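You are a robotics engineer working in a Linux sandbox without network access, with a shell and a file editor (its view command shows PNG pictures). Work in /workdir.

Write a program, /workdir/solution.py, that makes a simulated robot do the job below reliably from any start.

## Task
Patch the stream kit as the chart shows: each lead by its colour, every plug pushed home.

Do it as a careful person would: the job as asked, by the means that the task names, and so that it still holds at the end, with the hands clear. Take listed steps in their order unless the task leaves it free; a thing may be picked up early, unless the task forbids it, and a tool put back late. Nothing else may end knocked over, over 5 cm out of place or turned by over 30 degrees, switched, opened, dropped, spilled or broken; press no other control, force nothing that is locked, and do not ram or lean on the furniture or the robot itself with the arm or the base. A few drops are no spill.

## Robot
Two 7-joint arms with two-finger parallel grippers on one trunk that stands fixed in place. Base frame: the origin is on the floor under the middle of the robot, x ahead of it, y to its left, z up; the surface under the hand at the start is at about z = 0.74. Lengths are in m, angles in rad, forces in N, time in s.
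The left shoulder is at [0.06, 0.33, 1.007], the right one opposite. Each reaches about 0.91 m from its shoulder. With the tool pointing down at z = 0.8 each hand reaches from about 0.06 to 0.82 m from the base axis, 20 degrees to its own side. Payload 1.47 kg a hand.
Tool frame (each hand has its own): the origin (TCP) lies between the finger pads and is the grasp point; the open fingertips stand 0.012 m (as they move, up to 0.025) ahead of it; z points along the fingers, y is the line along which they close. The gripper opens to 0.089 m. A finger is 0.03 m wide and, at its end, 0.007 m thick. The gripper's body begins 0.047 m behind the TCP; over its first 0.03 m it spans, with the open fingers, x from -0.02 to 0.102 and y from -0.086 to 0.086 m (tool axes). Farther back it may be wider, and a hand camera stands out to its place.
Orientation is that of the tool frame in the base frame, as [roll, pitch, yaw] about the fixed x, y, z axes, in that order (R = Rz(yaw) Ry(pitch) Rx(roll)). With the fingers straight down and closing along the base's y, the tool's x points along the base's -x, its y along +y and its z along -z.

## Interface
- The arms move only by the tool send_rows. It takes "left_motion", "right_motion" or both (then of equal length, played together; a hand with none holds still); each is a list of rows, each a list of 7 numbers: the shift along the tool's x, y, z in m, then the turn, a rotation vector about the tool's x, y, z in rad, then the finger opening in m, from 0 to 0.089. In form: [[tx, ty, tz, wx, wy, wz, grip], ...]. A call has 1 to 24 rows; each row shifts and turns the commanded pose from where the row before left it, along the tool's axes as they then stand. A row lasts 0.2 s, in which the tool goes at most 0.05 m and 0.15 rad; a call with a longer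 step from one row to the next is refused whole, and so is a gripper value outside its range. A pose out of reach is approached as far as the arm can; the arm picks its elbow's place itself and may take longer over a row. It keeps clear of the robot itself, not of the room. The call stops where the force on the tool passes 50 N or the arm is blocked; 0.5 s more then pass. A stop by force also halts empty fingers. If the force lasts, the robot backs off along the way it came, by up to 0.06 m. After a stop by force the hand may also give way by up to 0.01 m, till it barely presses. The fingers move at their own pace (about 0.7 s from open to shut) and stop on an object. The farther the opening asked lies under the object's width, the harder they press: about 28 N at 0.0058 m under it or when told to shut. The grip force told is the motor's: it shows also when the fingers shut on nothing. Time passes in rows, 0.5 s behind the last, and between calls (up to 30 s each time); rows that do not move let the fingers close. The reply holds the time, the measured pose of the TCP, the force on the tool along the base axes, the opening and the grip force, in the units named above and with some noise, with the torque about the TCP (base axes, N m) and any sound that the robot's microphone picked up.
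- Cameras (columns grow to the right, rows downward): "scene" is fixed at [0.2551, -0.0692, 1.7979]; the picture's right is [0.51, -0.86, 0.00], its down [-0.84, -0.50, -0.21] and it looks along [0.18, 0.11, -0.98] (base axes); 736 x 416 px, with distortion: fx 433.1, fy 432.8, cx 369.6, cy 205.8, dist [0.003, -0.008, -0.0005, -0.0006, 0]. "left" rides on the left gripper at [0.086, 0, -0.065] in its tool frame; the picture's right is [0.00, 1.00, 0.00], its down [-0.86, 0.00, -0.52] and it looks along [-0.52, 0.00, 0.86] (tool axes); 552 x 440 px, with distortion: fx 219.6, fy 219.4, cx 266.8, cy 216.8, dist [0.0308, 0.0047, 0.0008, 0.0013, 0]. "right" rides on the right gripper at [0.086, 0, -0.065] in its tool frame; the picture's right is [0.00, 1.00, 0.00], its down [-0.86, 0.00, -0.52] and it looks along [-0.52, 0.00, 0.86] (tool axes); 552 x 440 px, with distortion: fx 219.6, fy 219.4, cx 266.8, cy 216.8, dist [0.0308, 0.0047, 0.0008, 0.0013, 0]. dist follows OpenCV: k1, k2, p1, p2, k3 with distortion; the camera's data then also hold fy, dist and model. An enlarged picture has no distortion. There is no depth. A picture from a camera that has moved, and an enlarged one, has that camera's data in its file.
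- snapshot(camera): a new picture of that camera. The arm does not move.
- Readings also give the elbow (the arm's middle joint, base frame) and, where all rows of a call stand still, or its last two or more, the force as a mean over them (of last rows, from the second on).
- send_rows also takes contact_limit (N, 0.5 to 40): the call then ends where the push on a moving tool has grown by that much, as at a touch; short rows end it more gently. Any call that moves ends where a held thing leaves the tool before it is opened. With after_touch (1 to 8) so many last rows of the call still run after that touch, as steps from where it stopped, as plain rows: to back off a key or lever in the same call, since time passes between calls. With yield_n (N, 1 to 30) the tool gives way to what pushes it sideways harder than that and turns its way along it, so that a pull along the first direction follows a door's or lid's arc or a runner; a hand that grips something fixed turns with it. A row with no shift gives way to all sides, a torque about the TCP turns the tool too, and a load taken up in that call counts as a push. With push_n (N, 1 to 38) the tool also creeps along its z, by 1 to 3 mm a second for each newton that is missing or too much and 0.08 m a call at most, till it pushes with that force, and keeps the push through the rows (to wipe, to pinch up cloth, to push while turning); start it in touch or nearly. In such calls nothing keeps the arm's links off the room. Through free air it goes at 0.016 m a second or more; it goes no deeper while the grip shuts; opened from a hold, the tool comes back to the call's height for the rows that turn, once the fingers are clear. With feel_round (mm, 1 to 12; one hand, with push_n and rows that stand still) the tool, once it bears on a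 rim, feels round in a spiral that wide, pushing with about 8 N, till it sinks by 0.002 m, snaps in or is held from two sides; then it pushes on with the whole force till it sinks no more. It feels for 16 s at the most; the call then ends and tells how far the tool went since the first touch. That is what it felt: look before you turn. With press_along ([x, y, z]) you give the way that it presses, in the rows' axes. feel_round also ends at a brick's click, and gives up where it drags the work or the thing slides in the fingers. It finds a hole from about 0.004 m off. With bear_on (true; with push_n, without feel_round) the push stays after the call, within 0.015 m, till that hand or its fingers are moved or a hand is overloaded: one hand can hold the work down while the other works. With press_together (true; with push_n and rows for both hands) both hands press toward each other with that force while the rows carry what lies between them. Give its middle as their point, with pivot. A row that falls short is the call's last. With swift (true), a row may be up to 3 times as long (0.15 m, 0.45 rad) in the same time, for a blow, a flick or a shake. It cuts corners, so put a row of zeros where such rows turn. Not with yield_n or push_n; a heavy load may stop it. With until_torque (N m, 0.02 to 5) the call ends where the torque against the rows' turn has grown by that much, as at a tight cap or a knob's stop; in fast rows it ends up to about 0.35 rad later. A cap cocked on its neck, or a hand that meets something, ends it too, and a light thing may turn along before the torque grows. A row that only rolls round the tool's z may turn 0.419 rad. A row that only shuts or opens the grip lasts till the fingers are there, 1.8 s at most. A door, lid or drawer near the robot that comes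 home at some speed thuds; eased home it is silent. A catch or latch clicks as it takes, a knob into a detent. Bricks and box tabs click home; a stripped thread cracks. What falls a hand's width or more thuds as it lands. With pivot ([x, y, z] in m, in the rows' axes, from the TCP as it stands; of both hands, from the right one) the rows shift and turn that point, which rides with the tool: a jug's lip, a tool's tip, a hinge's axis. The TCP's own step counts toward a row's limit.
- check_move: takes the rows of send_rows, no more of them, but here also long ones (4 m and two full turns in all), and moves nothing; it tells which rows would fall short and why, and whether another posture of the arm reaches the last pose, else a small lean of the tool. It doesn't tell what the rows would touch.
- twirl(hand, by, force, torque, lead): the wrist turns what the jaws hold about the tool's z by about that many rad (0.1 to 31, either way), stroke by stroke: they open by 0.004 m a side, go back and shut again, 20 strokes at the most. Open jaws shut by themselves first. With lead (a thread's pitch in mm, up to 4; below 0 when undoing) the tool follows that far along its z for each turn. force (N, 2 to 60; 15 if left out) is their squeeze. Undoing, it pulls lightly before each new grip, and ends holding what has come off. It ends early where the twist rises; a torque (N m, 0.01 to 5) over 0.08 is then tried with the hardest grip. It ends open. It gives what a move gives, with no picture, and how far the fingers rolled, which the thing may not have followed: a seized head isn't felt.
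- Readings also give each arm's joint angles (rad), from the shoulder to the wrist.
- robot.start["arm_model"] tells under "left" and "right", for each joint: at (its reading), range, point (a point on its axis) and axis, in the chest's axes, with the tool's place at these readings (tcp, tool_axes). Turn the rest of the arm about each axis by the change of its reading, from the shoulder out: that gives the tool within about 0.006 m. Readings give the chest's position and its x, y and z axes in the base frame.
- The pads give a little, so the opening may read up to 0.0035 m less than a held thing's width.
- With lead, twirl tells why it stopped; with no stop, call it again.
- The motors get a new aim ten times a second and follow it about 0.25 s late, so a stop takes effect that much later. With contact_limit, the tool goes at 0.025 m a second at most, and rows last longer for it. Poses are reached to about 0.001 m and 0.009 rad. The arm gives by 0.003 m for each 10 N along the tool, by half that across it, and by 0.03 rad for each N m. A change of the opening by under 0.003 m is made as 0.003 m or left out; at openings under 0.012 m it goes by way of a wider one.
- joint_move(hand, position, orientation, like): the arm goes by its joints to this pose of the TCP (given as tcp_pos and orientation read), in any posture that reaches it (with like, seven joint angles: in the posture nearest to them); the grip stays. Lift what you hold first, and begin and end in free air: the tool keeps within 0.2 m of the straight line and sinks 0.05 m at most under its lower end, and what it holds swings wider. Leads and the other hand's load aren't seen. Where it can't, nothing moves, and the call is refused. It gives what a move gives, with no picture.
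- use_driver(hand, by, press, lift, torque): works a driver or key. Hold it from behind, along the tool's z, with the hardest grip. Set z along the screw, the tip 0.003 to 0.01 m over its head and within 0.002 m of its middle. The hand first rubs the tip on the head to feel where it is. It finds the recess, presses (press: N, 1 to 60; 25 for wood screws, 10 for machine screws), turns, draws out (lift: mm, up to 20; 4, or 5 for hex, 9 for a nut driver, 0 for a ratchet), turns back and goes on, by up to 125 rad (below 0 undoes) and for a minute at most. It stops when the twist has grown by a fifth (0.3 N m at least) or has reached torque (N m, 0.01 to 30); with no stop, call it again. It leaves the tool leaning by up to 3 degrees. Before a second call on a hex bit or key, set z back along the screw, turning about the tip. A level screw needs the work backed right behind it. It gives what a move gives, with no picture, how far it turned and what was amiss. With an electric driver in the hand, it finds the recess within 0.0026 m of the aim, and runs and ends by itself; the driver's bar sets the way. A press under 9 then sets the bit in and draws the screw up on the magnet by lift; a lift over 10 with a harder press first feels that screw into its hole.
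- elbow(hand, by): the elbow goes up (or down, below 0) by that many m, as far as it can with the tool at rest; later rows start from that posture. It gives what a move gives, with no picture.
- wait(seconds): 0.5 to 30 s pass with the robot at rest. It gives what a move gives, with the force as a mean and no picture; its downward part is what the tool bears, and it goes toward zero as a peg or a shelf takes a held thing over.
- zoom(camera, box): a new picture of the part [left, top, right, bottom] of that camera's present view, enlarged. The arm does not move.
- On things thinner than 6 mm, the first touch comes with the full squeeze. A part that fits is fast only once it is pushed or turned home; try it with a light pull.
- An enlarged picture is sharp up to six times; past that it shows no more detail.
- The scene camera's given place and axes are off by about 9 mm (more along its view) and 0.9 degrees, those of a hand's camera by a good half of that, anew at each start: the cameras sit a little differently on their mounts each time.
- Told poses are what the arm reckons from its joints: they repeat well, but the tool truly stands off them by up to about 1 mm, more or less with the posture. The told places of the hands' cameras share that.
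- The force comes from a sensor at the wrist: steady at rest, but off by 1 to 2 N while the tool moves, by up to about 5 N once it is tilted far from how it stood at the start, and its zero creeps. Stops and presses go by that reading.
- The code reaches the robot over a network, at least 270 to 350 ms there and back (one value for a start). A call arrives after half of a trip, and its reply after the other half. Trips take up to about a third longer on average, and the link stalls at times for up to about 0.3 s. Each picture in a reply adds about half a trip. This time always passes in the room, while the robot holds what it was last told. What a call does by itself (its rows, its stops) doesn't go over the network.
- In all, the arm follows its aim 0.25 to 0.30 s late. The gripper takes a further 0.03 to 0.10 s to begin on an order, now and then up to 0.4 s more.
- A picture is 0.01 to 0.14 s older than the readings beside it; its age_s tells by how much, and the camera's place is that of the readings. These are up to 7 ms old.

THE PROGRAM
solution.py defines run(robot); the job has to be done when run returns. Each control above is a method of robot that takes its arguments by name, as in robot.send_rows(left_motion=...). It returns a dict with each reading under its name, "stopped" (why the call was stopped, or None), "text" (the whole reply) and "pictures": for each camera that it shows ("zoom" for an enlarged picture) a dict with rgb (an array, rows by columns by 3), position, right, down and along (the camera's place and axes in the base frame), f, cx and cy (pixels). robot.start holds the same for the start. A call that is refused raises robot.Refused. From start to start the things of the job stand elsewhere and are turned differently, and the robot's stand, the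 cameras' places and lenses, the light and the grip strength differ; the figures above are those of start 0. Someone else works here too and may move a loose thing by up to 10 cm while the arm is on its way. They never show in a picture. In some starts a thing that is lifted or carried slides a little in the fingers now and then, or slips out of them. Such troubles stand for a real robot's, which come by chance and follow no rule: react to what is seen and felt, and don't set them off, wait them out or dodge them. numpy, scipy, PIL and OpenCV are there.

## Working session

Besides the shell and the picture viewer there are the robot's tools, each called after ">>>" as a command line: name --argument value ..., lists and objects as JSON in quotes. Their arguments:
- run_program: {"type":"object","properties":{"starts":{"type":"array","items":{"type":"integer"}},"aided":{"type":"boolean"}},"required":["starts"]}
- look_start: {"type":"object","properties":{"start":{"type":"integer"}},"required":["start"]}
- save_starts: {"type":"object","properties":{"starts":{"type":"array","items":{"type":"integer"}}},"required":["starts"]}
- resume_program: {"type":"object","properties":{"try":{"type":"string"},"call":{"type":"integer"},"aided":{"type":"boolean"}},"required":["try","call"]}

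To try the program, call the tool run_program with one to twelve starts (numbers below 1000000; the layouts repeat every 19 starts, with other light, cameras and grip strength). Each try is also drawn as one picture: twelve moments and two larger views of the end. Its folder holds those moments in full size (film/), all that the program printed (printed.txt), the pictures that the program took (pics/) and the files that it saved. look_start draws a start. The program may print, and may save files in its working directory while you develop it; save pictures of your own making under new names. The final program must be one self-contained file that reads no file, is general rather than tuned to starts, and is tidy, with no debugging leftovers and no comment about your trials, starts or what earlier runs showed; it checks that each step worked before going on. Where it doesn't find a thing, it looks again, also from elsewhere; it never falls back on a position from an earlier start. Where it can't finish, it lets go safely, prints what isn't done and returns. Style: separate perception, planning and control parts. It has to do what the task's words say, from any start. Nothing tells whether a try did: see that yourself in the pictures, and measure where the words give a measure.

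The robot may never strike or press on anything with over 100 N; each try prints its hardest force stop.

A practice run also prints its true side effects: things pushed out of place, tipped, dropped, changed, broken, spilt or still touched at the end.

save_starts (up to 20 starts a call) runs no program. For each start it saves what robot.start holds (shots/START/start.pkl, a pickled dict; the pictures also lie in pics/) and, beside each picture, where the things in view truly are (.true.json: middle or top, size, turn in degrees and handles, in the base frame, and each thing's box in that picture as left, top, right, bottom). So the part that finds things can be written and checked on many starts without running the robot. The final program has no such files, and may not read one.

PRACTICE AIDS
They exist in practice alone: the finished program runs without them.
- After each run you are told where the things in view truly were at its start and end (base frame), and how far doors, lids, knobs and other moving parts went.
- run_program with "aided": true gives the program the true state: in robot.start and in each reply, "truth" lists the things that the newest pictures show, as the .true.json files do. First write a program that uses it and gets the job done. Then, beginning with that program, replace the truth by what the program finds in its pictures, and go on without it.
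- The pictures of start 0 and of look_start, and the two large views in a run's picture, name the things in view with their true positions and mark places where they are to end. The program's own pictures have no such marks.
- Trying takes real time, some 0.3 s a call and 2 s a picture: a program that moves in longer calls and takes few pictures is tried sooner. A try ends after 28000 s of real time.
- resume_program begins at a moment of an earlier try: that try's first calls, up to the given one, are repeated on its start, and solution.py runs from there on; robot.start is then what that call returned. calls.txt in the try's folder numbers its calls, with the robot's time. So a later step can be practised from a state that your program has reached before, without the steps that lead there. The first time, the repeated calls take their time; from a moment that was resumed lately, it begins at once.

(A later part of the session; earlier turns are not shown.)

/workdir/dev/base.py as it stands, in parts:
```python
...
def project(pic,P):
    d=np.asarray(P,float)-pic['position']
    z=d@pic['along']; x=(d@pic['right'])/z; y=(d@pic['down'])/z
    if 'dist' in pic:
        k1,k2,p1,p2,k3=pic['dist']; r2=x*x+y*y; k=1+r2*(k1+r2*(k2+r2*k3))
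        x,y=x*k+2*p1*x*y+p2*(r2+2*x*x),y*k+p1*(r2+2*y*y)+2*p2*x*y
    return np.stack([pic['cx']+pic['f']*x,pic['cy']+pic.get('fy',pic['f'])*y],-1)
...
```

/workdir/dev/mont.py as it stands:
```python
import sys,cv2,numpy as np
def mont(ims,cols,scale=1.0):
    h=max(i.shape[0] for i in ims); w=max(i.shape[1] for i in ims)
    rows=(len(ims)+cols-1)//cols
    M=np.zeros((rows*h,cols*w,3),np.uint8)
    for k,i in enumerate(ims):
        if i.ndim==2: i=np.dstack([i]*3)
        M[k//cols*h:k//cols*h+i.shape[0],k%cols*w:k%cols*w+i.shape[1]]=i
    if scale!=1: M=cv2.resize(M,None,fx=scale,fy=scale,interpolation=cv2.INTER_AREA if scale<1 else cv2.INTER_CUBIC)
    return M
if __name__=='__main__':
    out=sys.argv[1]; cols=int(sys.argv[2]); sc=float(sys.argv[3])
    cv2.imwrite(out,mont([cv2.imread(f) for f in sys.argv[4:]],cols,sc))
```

View /workdir/start0/pics/000_scene.png

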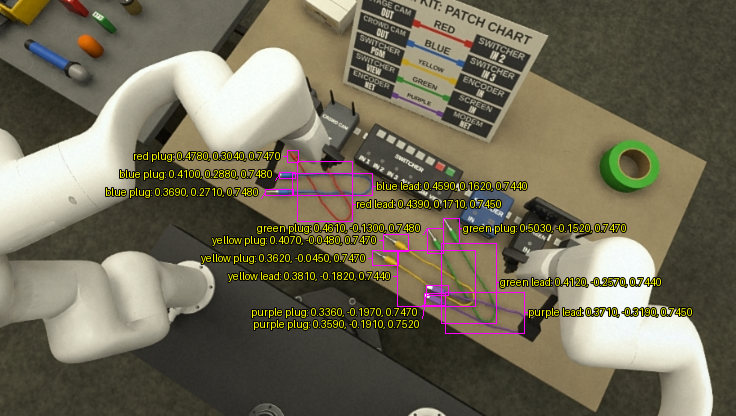

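View /workdir/v/all_scene_a.png

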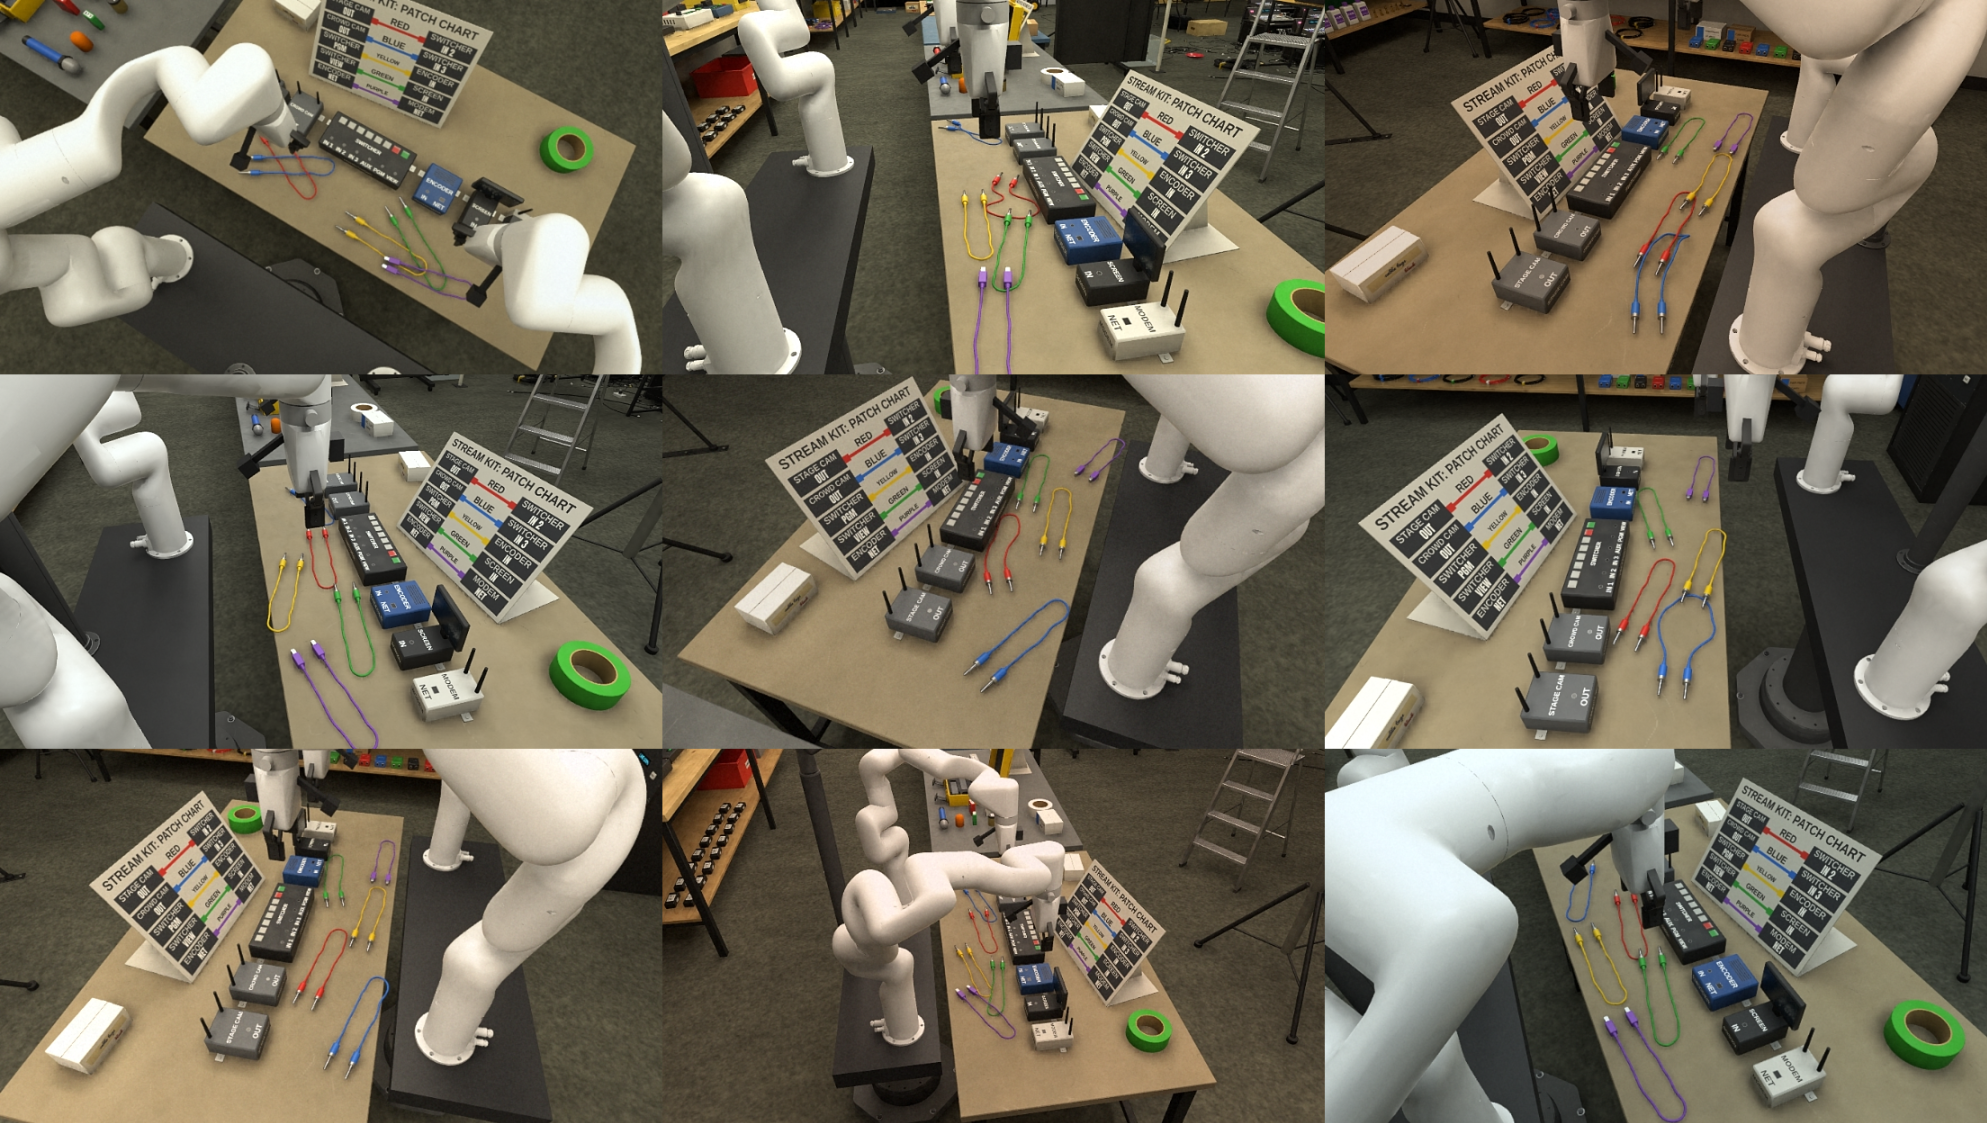

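```bash
cd /workdir; python3 dev/mont.py v/a.png 3 1 runs/010_start0/pics/{000_left,003_right,009_zoom,017_right,018_zoom,067_right}.png; cat runs/010_start0/pics/009_zoom.json runs/010_start0/pics/003_right.json; python3 -c "
import pickle
s=pickle.load(open('shots/0/start.pkl','rb'))
print(s.keys()); print(s['text']); print(s['arm_model']['right'])
print({k:(v if k!='rgb' else v.shape) for k,v in s['pictures']['left'].items()})"
```

```text
{"position": [0.3327, -0.2304, 0.9336], "right": [0.9951, 0.0987, -0.0007], "down": [0.0859, -0.8698, -0.4859], "along": [-0.0487, 0.4835, -0.874], "f": 908.0, "cx": 275.4, "cy": 111.7, "age_s": 0.101}{"position": [0.3345, -0.2299, 0.9031], "right": [0.995, 0.0996, -0.0011], "down": [0.0865, -0.87, -0.4855], "along": [-0.0494, 0.4829, -0.8742], "f": 219.6, "cx": 266.8, "cy": 216.8, "fy": 219.4, "dist": [0.0308, 0.0047, 0.0008, 0.0013, 0], "model": "radial", "age_s": 0.1}dict_keys(['stopped', 'text', 't', 'left_tcp_pos', 'left_orientation', 'left_ft_force', 'left_moment', 'left_width', 'left_finger_force', 'left_joint angles', 'left_elbow', 'right_tcp_pos', 'right_orientation', 'right_ft_force', 'right_moment', 'right_width', 'right_finger_force', 'right_joint angles', 'right_elbow', 'chest position', 'chest axes', 'pictures', 'arm_model'])
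t: 0.0
left_tcp_pos: [0.4292, 0.1741, 1.0564]
left_orientation: [3.14, 0.0, 3.14]
left_ft_force: [0.0, 0.0, 0.0]
left_moment: [0.0, 0.0, 0.0]
left_width: 0.0889
left_finger_force: 0.1
left_joint angles: [0.688, -0.276, -0.25, 2.059, -0.07, 1.351, -2.681]
left_elbow: [0.044, 0.3601, 1.3031]
right_tcp_pos: [0.436, -0.2981, 1.0373]
right_orientation: [3.14, 0.002, 3.141]
right_ft_force: [0.0, 0.0, 0.0]
right_moment: [0.0, 0.0, 0.0]
right_width: 0.0889
right_finger_force: 0.0
right_joint angles: [1.121, -0.557, -0.82, 2.166, -0.403, 1.391, -2.684]
right_elbow: [0.04, -0.4591, 1.275]
chest position: [0.0, 0.0001, 1.0071]
chest axes: [[1.0, -0.0002, 0.0], [0.0002, 1.0, 0.0], [0.0, 0.0, 1.0]]
{'at': [1.12068, -0.55746, -0.82083, 2.16613, -0.40387, 1.39103, -2.68379], 'range': [[-3.05433, 3.05433], [-2.02458, 2.05949], [-3.05433, 3.05433], [-0.05236, 3.15905], [-3.05433, 3.05433], [-1.65806, 3.10669], [-3.05433, 3.05433]], 'point': [[0.06, -0.33, 0.0], [0.06, -0.33, 0.0], [-0.0074, -0.4696, 0.2486], [0.0404, -0.4589, 0.2676], [0.3676, -0.3318, 0.2769], [0.3676, -0.3318, 0.2769], [0.4359, -0.2981, 0.18]], 'axis': [[0.0, 0.0, 1.0], [-0.9004, 0.435, 0.0], [-0.2301, -0.4763, 0.8486], [-0.3436, 0.8557, 0.3871], [0.8829, 0.4348, -0.1774], [-0.4417, 0.8971, 0.0003], [0.0012, 0.0009, -1.0]], 'slides': [False, False, False, False, False, False, False], 'tcp': [0.436, -0.298, 0.0302], 'tool_axes': [[-1.0, 0.0004, -0.0012], [0.0003, 1.0, 0.0009], [0.0012, 0.0009, -1.0]]}
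{'position': array([0.3421, 0.1754, 1.1207]), 'right': array([0.0013, 1.    , 0.0031]), 'down': array([ 0.8563, -0.0027,  0.5165]), 'along': array([ 0.5165,  0.002 , -0.8563]), 'f': 219.6, 'cx': 266.8, 'cy': 216.8, 'fy': 219.4, 'dist': array([0.0308, 0.0047, 0.0008, 0.0013, 0.    ]), 'model': 'radial', 'age_s': 0.121, 'rgb': (440, 552, 3)}
```

View /workdir/v/a.png

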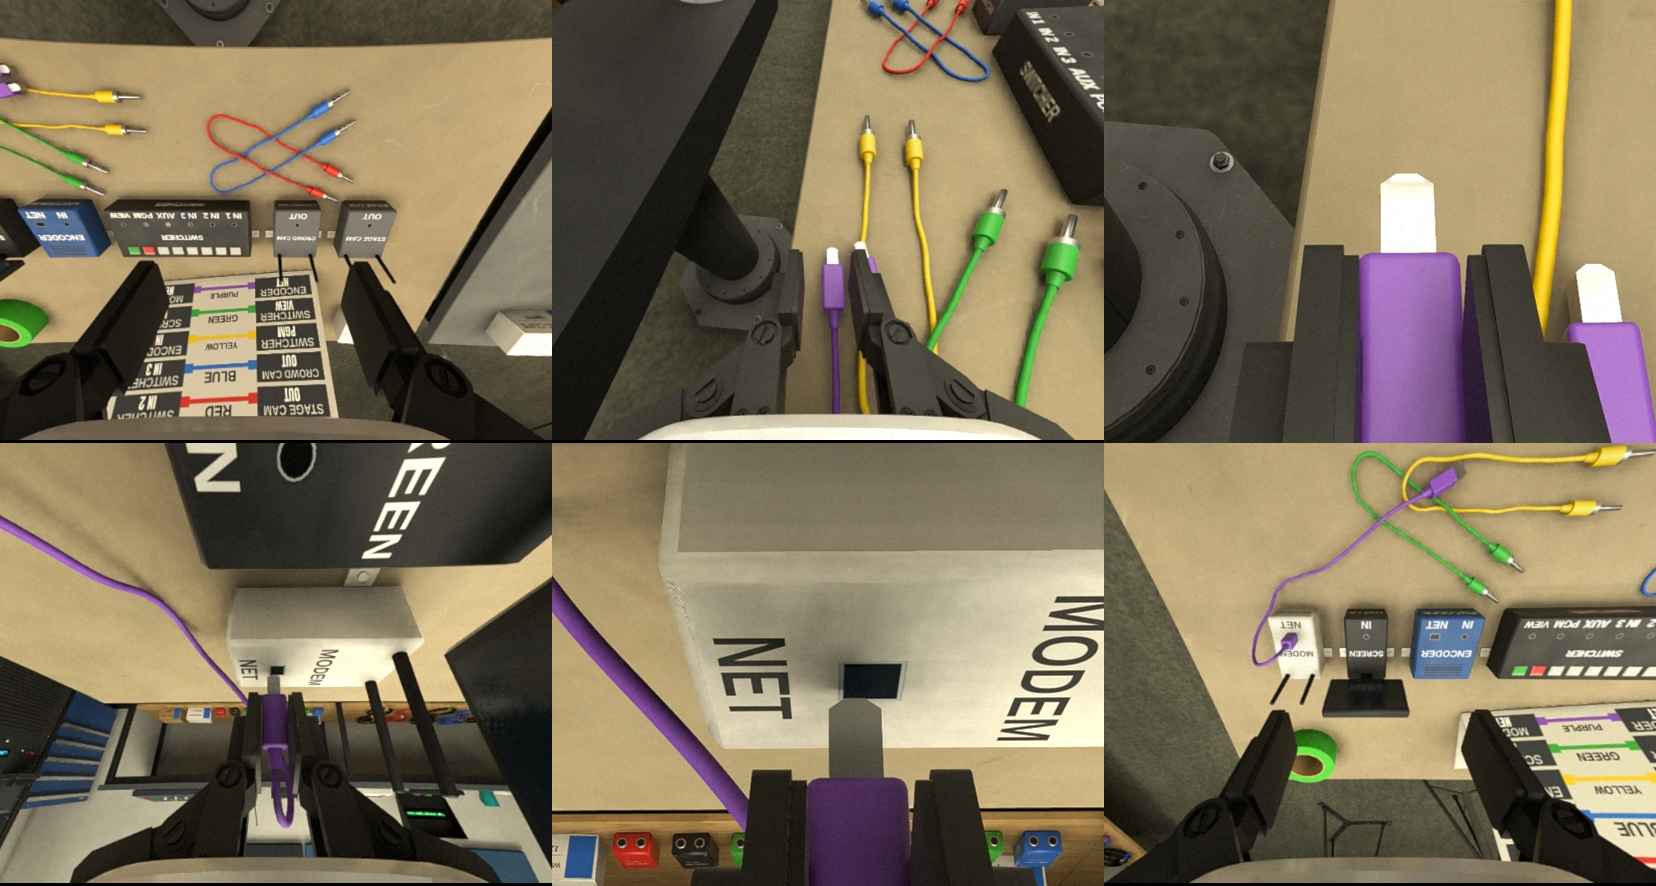

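```bash
cd /workdir; ls runs/00{5,6,7}_start0/pics/*zoom.png; python3 dev/mont.py v/a.png 3 1 $(ls runs/00{5,6}_start0/pics/*zoom.png | head -9)
```

```text
runs/005_start0/pics/004_zoom.png
runs/005_start0/pics/011_zoom.png
runs/005_start0/pics/018_zoom.png
runs/005_start0/pics/022_zoom.png
runs/005_start0/pics/025_zoom.png
runs/005_start0/pics/030_zoom.png
runs/005_start0/pics/033_zoom.png
runs/005_start0/pics/037_zoom.png
runs/005_start0/pics/040_zoom.png
runs/006_start0/pics/010_zoom.png
runs/006_start0/pics/011_zoom.png
runs/006_start0/pics/013_zoom.png
runs/006_start0/pics/017_zoom.png
runs/006_start0/pics/020_zoom.png
runs/006_start0/pics/022_zoom.png
runs/006_start0/pics/030_zoom.png
runs/006_start0/pics/031_zoom.png
runs/007_start0/pics/011_zoom.png
runs/007_start0/pics/014_zoom.png
runs/007_start0/pics/016_zoom.png
runs/007_start0/pics/020_zoom.png
runs/007_start0/pics/022_zoom.png
runs/007_start0/pics/024_zoom.png
runs/007_start0/pics/028_zoom.png
runs/007_start0/pics/032_zoom.png
```

View /workdir/v/a.png

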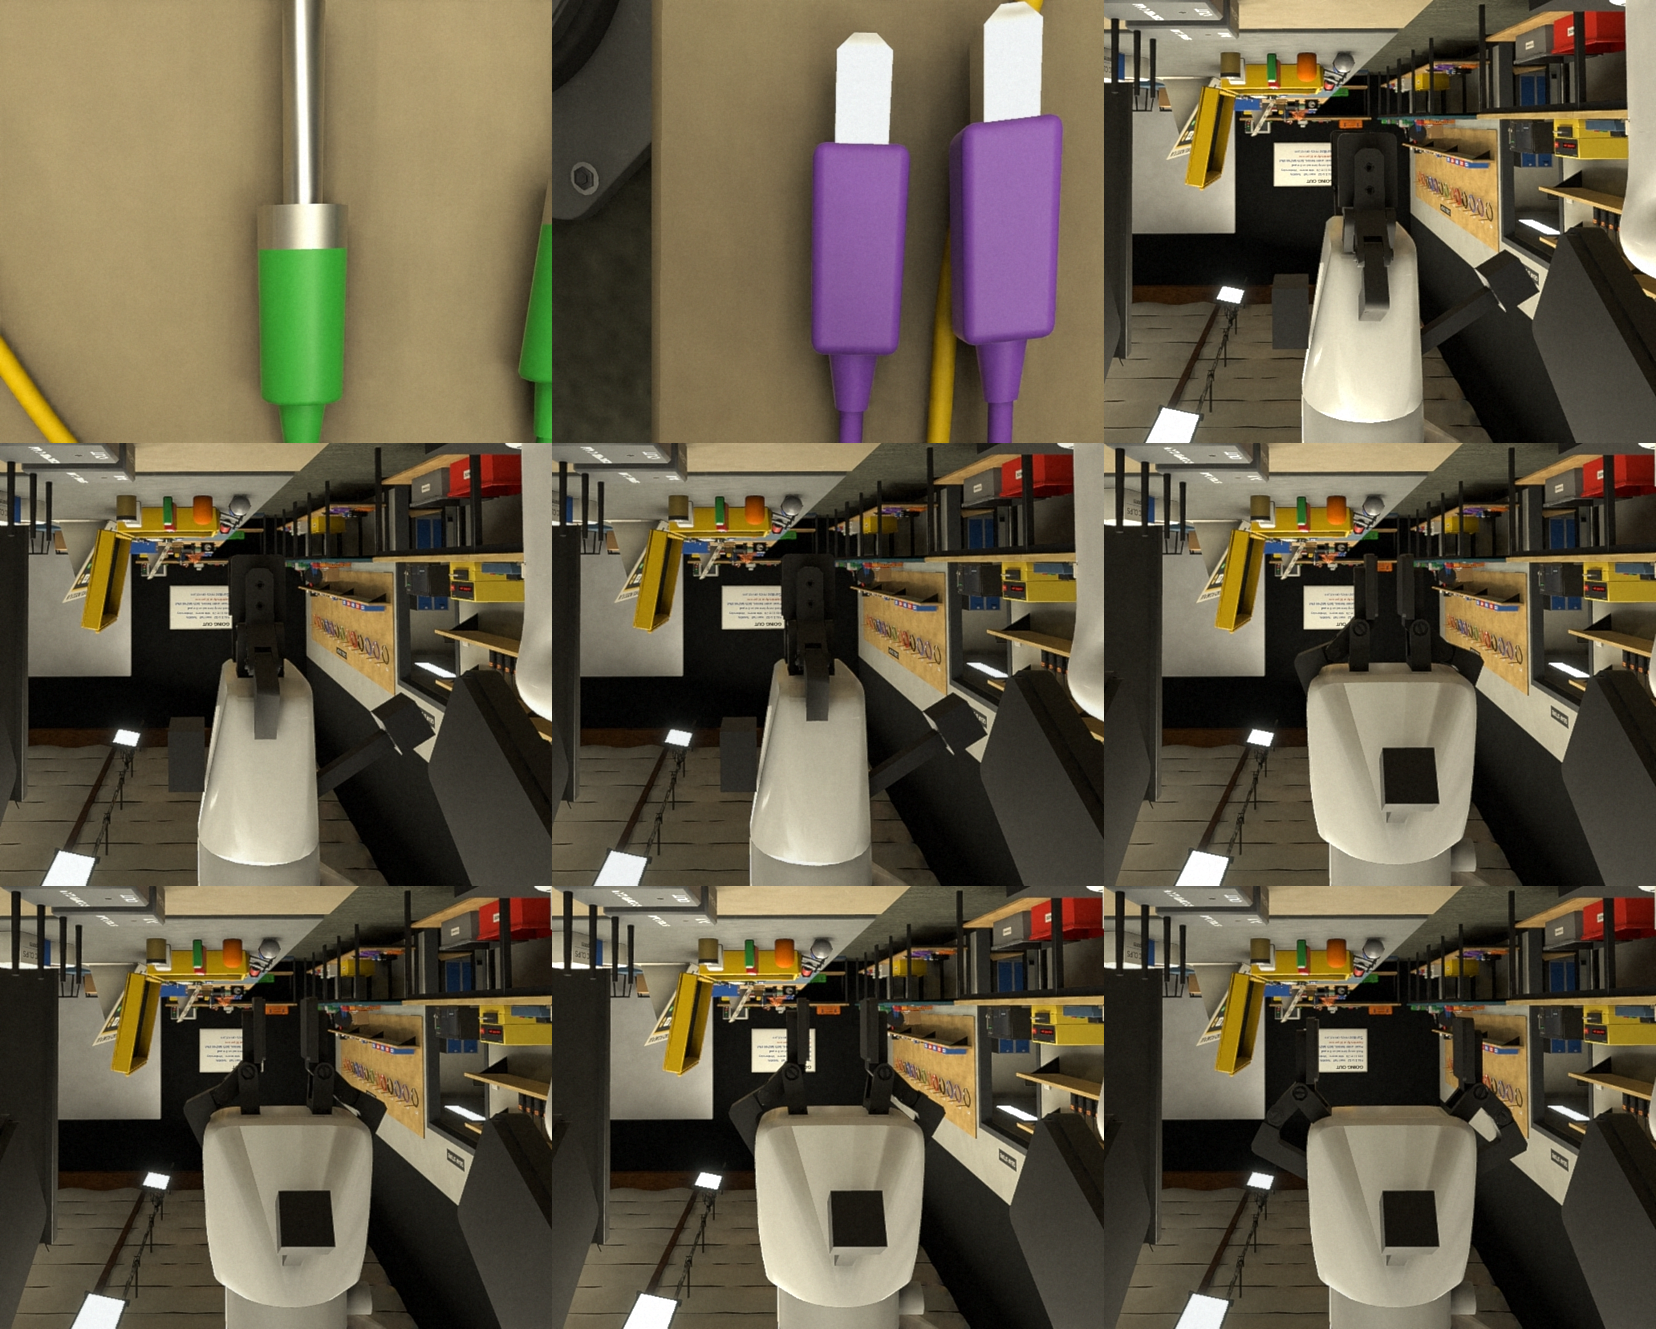

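```bash
cd /workdir; python3 dev/mont.py v/a.png 3 1 runs/006_start0/pics/{010,011,013,017,020,022}_zoom.png runs/007_start0/pics/{016,020,028}_zoom.png; python3 - <<'E'
import json,glob,numpy as np,pickle
for s in range(19):
    T={}
    for f in glob.glob(f'shots/{s}/pics/*.true.json'):
        for t in json.load(open(f))['things']:
            T[(t['name'],tuple(t['centre']))]=t
    print(s,sorted(set(k[0] for k in T if 'plug' not in k[0] and 'lead' not in k[0])))
E
```

```text
0 []
1 []
2 ['patch chart']
3 []
4 ['patch chart']
5 []
6 ['patch chart']
7 ['patch chart']
8 ['patch chart']
9 ['patch chart']
10 ['patch chart']
11 ['patch chart']
12 ['patch chart']
13 []
14 []
15 ['patch chart']
16 []
17 ['patch chart']
18 ['patch chart']
```

View /workdir/v/a.png

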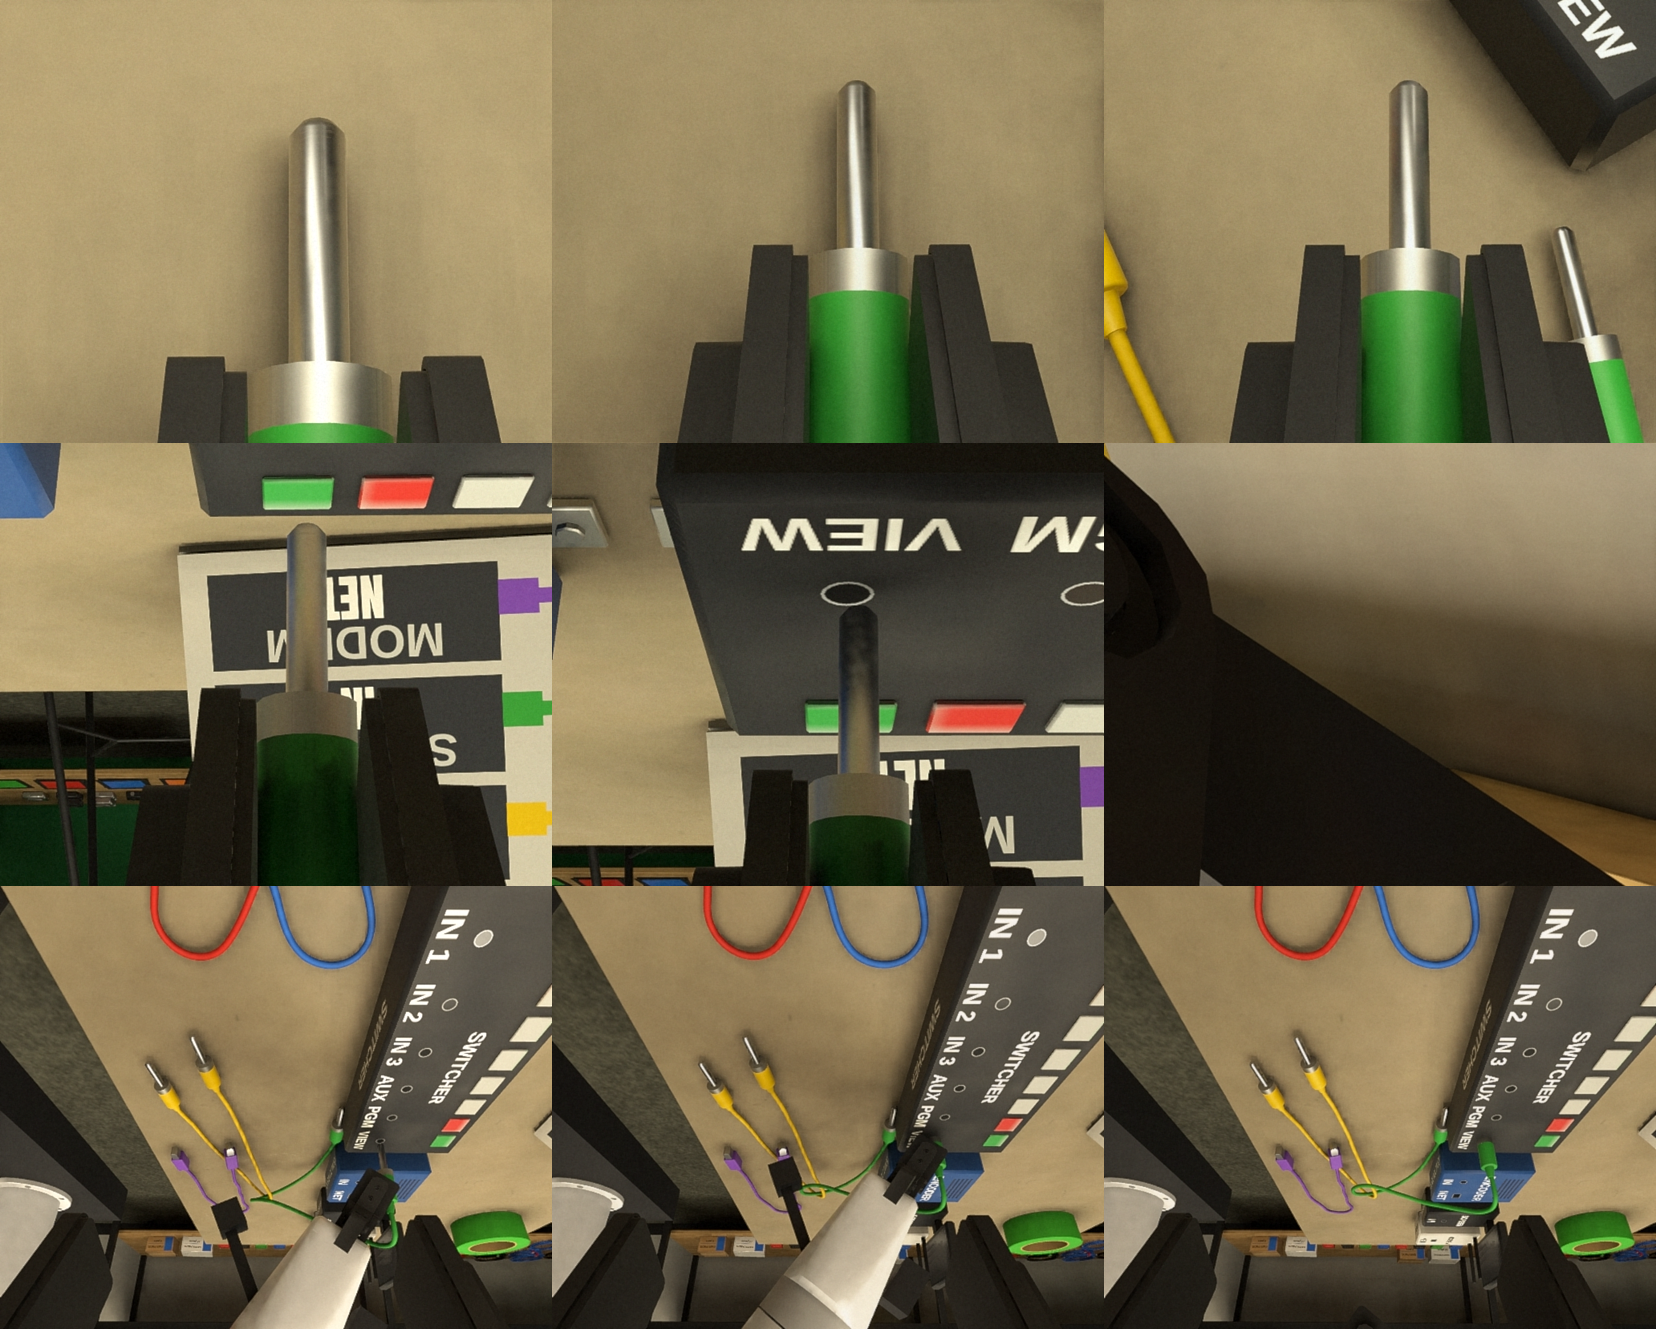

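```bash
cd /workdir; python3 - <<'E'
import json,glob,numpy as np,pickle,sys,cv2
sys.path.insert(0,'dev')
from base import *
np.set_printoptions(precision=3,suppress=True,linewidth=220)
for s in range(19):
    st=pickle.load(open(f'shots/{s}/start.pkl','rb'))
    out=[]
    for h in('left','right'):
        p=np.array(st[h+'_tcp_pos']);R=Rot.from_euler('xyz',st[h+'_orientation']).as_matrix();pic=st['pictures'][h]
        out+=[p,R.T@(pic['position']-p),R.T@pic['along'],pic['f'],pic['cx'],pic['cy']]
    print(s,*out,st['chest position'])
for s in (2,4,6,7,8):
  for t in json.load(open(f'shots/{s}/pics/000_scene.true.json'))['things']:
    if t['name']=='patch chart': print(t)
for s in range(19):
    st=pickle.load(open(f'shots/{s}/start.pkl','rb'))
    for h in('left','right'):
        pic=st['pictures'][h]; L=np.log(pic['rgb'].astype(float)+8)
        line=''
        seen=set()
        T=json.load(open(f'shots/{s}/pics/000_{h}.true.json'))['things']
        tab=None
        for t in T:
            if 'plug' in t['name'] and t['name'] not in seen:
                u,v=project(pic,t['centre']).round().astype(int)
                if 15<u<535 and 15<v<250:
                    w=pic['rgb'][v-14:v+15,u-14:u+15].reshape(-1,3).astype(float); tab=np.median(w,0)
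                    c=np.log((w+8)/(tab+8)); c-=c.mean(1,keepdims=True); n=np.linalg.norm(c,axis=1); k=np.argsort(-n)[10:30]
                    line+=f" {t['name'][:3]}{np.median(w[k],0).astype(int)}"; seen.add(t['name'])
        print(s,h,tab,line)
E
```

```text
0 [0.429 0.174 1.056] [ 0.087  0.001 -0.064] [-0.516  0.001  0.856] 219.6 266.8 216.8 [ 0.436 -0.298  1.037] [ 0.087 -0.    -0.065] [-0.516  0.001  0.856] 219.6 266.8 216.8 [0.0, 0.0001, 1.0071]
1 [0.412 0.211 1.04 ] [ 0.087  0.001 -0.064] [-0.518  0.001  0.855] 219.6 266.8 216.8 [ 0.434 -0.16   1.036] [ 0.087 -0.    -0.065] [-0.518  0.001  0.855] 219.6 266.8 216.8 [-0.0, 0.0001, 1.0071]
2 [0.434 0.159 1.037] [ 0.086  0.001 -0.064] [-0.518 -0.     0.856] 219.6 266.8 216.8 [ 0.385 -0.257  1.071] [ 0.086  0.    -0.065] [-0.516 -0.     0.856] 219.6 266.8 216.8 [0.0, 0.0001, 1.007]
3 [0.452 0.291 1.026] [ 0.085 -0.    -0.064] [-0.516 -0.001  0.856] 219.6 266.8 216.8 [ 0.388 -0.055  1.055] [ 0.086  0.001 -0.065] [-0.516 -0.001  0.857] 219.6 266.8 216.8 [0.0002, -0.0001, 1.0069]
4 [0.435 0.158 1.012] [ 0.085 -0.001 -0.064] [-0.516  0.001  0.857] 219.6 266.8 216.8 [ 0.431 -0.316  1.024] [ 0.086  0.    -0.065] [-0.516 -0.     0.857] 219.6 266.8 216.8 [-0.0001, 0.0, 1.0071]
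5 [0.366 0.139 1.08 ] [ 0.086 -0.001 -0.064] [-0.517 -0.     0.856] 219.6 266.8 216.8 [ 0.421 -0.192  1.029] [ 0.086  0.    -0.064] [-0.517 -0.001  0.856] 219.6 266.8 216.8 [-0.0002, -0.0001, 1.007]
6 [0.436 0.156 1.071] [ 0.086  0.001 -0.065] [-0.516  0.001  0.856] 219.6 266.8 216.8 [ 0.45  -0.202  1.006] [ 0.086  0.    -0.064] [-0.517 -0.     0.856] 219.6 266.8 216.8 [-0.0, -0.0, 1.0071]
7 [0.442 0.138 1.009] [ 0.086 -0.001 -0.064] [-0.517 -0.001  0.856] 219.6 266.8 216.8 [ 0.473 -0.299  1.028] [ 0.087  0.    -0.065] [-0.518 -0.001  0.856] 219.6 266.8 216.8 [-0.0002, -0.0001, 1.007]
8 [0.449 0.115 1.032] [ 0.088 -0.001 -0.063] [-0.517  0.     0.856] 219.6 266.8 216.8 [ 0.407 -0.22   1.059] [ 0.086 -0.    -0.065] [-0.517  0.002  0.856] 219.6 266.8 216.8 [-0.0001, 0.0, 1.0069]
9 [0.391 0.029 1.056] [ 0.086 -0.    -0.065] [-0.517 -0.     0.856] 219.6 266.8 216.8 [ 0.471 -0.435  1.009] [ 0.086  0.    -0.064] [-0.518  0.001  0.855] 219.6 266.8 216.8 [-0.0, -0.0002, 1.0069]
10 [0.39  0.045 1.067] [ 0.087 -0.001 -0.064] [-0.517  0.001  0.856] 219.6 266.8 216.8 [ 0.46  -0.447  0.997] [ 0.086 -0.001 -0.065] [-0.516 -0.     0.856] 219.6 266.8 216.8 [0.0002, 0.0001, 1.0071]
11 [0.405 0.225 1.088] [ 0.087  0.001 -0.064] [-0.517  0.     0.856] 219.6 266.8 216.8 [ 0.446 -0.126  1.048] [ 0.087 -0.    -0.065] [-0.517 -0.     0.856] 219.6 266.8 216.8 [0.0001, 0.0002, 1.0069]
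12 [0.449 0.109 1.017] [ 0.087 -0.    -0.064] [-0.52  -0.     0.854] 219.6 266.8 216.8 [ 0.413 -0.209  1.052] [ 0.086 -0.    -0.065] [-0.518  0.002  0.855] 219.6 266.8 216.8 [-0.0001, -0.0001, 1.0071]
13 [0.374 0.117 1.094] [ 0.087  0.001 -0.064] [-0.516  0.     0.856] 219.6 266.8 216.8 [ 0.423 -0.187  1.008] [ 0.086 -0.    -0.065] [-0.516  0.001  0.857] 219.6 266.8 216.8 [-0.0, 0.0, 1.0069]
14 [0.402 0.229 1.049] [ 0.086  0.001 -0.064] [-0.518 -0.     0.855] 219.6 266.8 216.8 [ 0.377 -0.105  1.077] [ 0.086  0.    -0.064] [-0.517 -0.     0.856] 219.6 266.8 216.8 [-0.0001, -0.0, 1.007]
15 [0.365 0.141 1.097] [ 0.085  0.001 -0.064] [-0.518 -0.001  0.856] 219.6 266.8 216.8 [ 0.412 -0.211  1.092] [ 0.087  0.    -0.064] [-0.517 -0.001  0.856] 219.6 266.8 216.8 [-0.0001, 0.0002, 1.0071]
16 [0.276 0.668 1.073] [ 0.087 -0.    -0.064] [-0.518 -0.003  0.856] 219.6 266.8 216.8 [ 0.39  -0.032  1.091] [ 0.086  0.    -0.064] [-0.517 -0.002  0.856] 219.6 266.8 216.8 [-0.0001, 0.0001, 1.007]
17 [0.462 0.026 1.075] [ 0.087  0.001 -0.064] [-0.518  0.002  0.856] 219.6 266.8 216.8 [ 0.435 -0.341  1.064] [ 0.087 -0.    -0.065] [-0.517  0.002  0.856] 219.6 266.8 216.8 [0.0001, 0.0, 1.007]
18 [0.403 0.228 1.073] [ 0.086  0.001 -0.065] [-0.517 -0.     0.856] 219.6 266.8 216.8 [ 0.452 -0.099  1.052] [ 0.087  0.    -0.064] [-0.518 -0.001  0.855] 219.6 266.8 216.8 [0.0001, -0.0001, 1.007]
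{'name': 'patch chart', 'centre': [0.663, -0.008, 0.873], 'size': [0.42, 0.193, 0.265], 'yaw': -93.0, 'tilt': 0, 'foot_top_z': [0.74, 1.005], 'box': [140, 50, 331, 247]}
{'name': 'patch chart', 'centre': [0.71, 0.096, 0.873], 'size': [0.42, 0.193, 0.265], 'yaw': -104.0, 'tilt': 0, 'foot_top_z': [0.74, 1.005], 'box': [113, 2, 339, 229]}
{'name': 'patch chart', 'centre': [0.721, 0.083, 0.873], 'size': [0.42, 0.193, 0.265], 'yaw': -96.0, 'tilt': 0, 'foot_top_z': [0.74, 1.005], 'box': [99, 46, 295, 261]}
{'name': 'patch chart', 'centre': [0.739, -0.11, 0.873], 'size': [0.42, 0.193, 0.265], 'yaw': -79.0, 'tilt': 0, 'foot_top_z': [0.74, 1.005], 'box': [435, 122, 559, 287]}
{'name': 'patch chart', 'centre': [0.811, -0.015, 0.873], 'size': [0.42, 0.193, 0.265], 'yaw': -81.0, 'tilt': 0, 'foot_top_z': [0.74, 1.005], 'box': [406, 32, 619, 255]}
0 left [161. 147. 100.]  red[215  55  38] blu[ 63 112 179] yel[253 209  34] gre[ 65 156  51]
0 right [158. 122. 108.]  yel[232 189  23] gre[ 77 180  64] pur[123  76 148]
1 left [167. 145. 105.]  red[187  50  37] blu[ 46  86 146] yel[231 188  23] gre[ 61 135  46]
1 right [162. 137. 117.]  red[229  69  51] yel[249 211  36] gre[ 82 177  72] pur[158 106 191]
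2 left [148. 131.  94.]  red[224  53  35] yel[250 205  34] gre[102 146  78]
2 right [151. 114. 121.]  yel[233 185  10] gre[ 66 153  55] pur[135  81 164]
3 left [146. 132. 100.]  red[192  50  38] blu[ 48  90 157] yel[214 172  21] gre[ 68 159  63]
3 right [147. 119. 103.]  red[166  42  31] yel[222 178  26] gre[ 63 142  55] pur[154 102 188]
4 left [130. 120.  90.]  red[196  50  38] blu[99 87 65] yel[228 187  19] gre[ 73 154  64]
4 right [162. 159. 110.]  gre[ 76 178  67]
5 left [100.  83.  66.]  red[121  32  24] blu[ 38  69 119] yel[136 108  15] gre[ 51 119  46] pur[ 90  55 113]
5 right [137. 106.  87.]  red[146  34  21] yel[158 118   8] gre[ 53 126  41] pur[109  69 121]
6 left [132. 124.  85.]  red[198  49  35] blu[ 51  99 167] yel[228 182  17] gre[ 64 157  55]
6 right [135. 140.  89.]  gre[ 64 154  51]
7 left [112. 106.  77.]  red[203  47  34] blu[ 47  98 175] gre[ 57 144  52]
7 right [109. 112.  78.]  gre[ 49 135  47]
8 left [134. 110. 119.]  red[184  54  46] blu[ 51 112 203] yel[202 185  28] gre[ 57 138  57] pur[141 100 208]
8 right [169. 139. 123.]  red[232  74  61] yel[252 216  43] gre[ 82 175  72] pur[189 133 235]
9 left [140.  95.  98.]  red[202  50  37] blu[ 60 114 197] yel[243 192  18] gre[ 69 164  59] pur[149  88 182]
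9 right [160. 160. 112.]  gre[ 65 162  58]
10 left [149. 148. 105.]  red[193  50  40] blu[ 58 112 197] yel[234 191  21] gre[ 68 164  63]
10 right None 
11 left [141. 117. 101.]  red[190  55  43] blu[ 59 114 193] yel[212 177  31] gre[ 54 129  47] pur[ 92  58 118]
11 right [155. 137. 118.]  yel[216 185  22] gre[ 74 178  74] pur[112  79 149]
12 left [138. 135. 109.]  red[176  46  39] blu[ 39  88 166] yel[205 175  18] gre[ 76 166  79]
12 right [145. 117. 114.]  yel[177 144  10] gre[ 59 157  62] pur[161 113 221]
13 left [157. 134. 110.]  red[166  49  35] blu[ 60 108 183] yel[210 173  38] gre[ 75 147  56] pur[159 105 201]
13 right [148. 126. 108.]  red[130  31  19] yel[201 164  17] gre[49 44  0] pur[114  75 141]
14 left [131. 102.  95.]  red[162  46  37] blu[ 38  73 135] yel[191 154  21] gre[ 50 125  45] pur[147  95 191]
14 right [156. 133. 114.]  red[184  52  39] yel[223 183  32] gre[ 68 152  64] pur[145  99 178]
15 left [134. 109.  98.]  red[196  59  50] blu[ 71 116 191] yel[222 183  30] gre[ 70 157  63] pur[158 101 202]
15 right [146. 114. 100.]  red[199  53  41] yel[234 185  23] gre[ 73 161  60] pur[165 108 196]
16 left [173. 163. 137.]  red[244  91  79] blu[ 90 143 223]
16 right [145. 118. 116.]  red[169  46  38] yel[213 183  28] gre[ 72 149  49] pur[154 108 212]
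17 left [147. 137. 103.]  red[192  52  39] blu[ 55 107 185] yel[216 178  23] gre[ 61 152  57]
17 right [211. 166. 149.]  yel[253 223  16] gre[ 91 215  82] pur[188 124 232]
18 left [151. 140.  93.]  red[197  50  38] blu[ 59 108 182] yel[232 182  15] gre[ 63 136  48]
18 right [141. 109. 123.]  red[196  53  39] yel[227 182  23] gre[ 76 168  63] pur[105 114  70]
```

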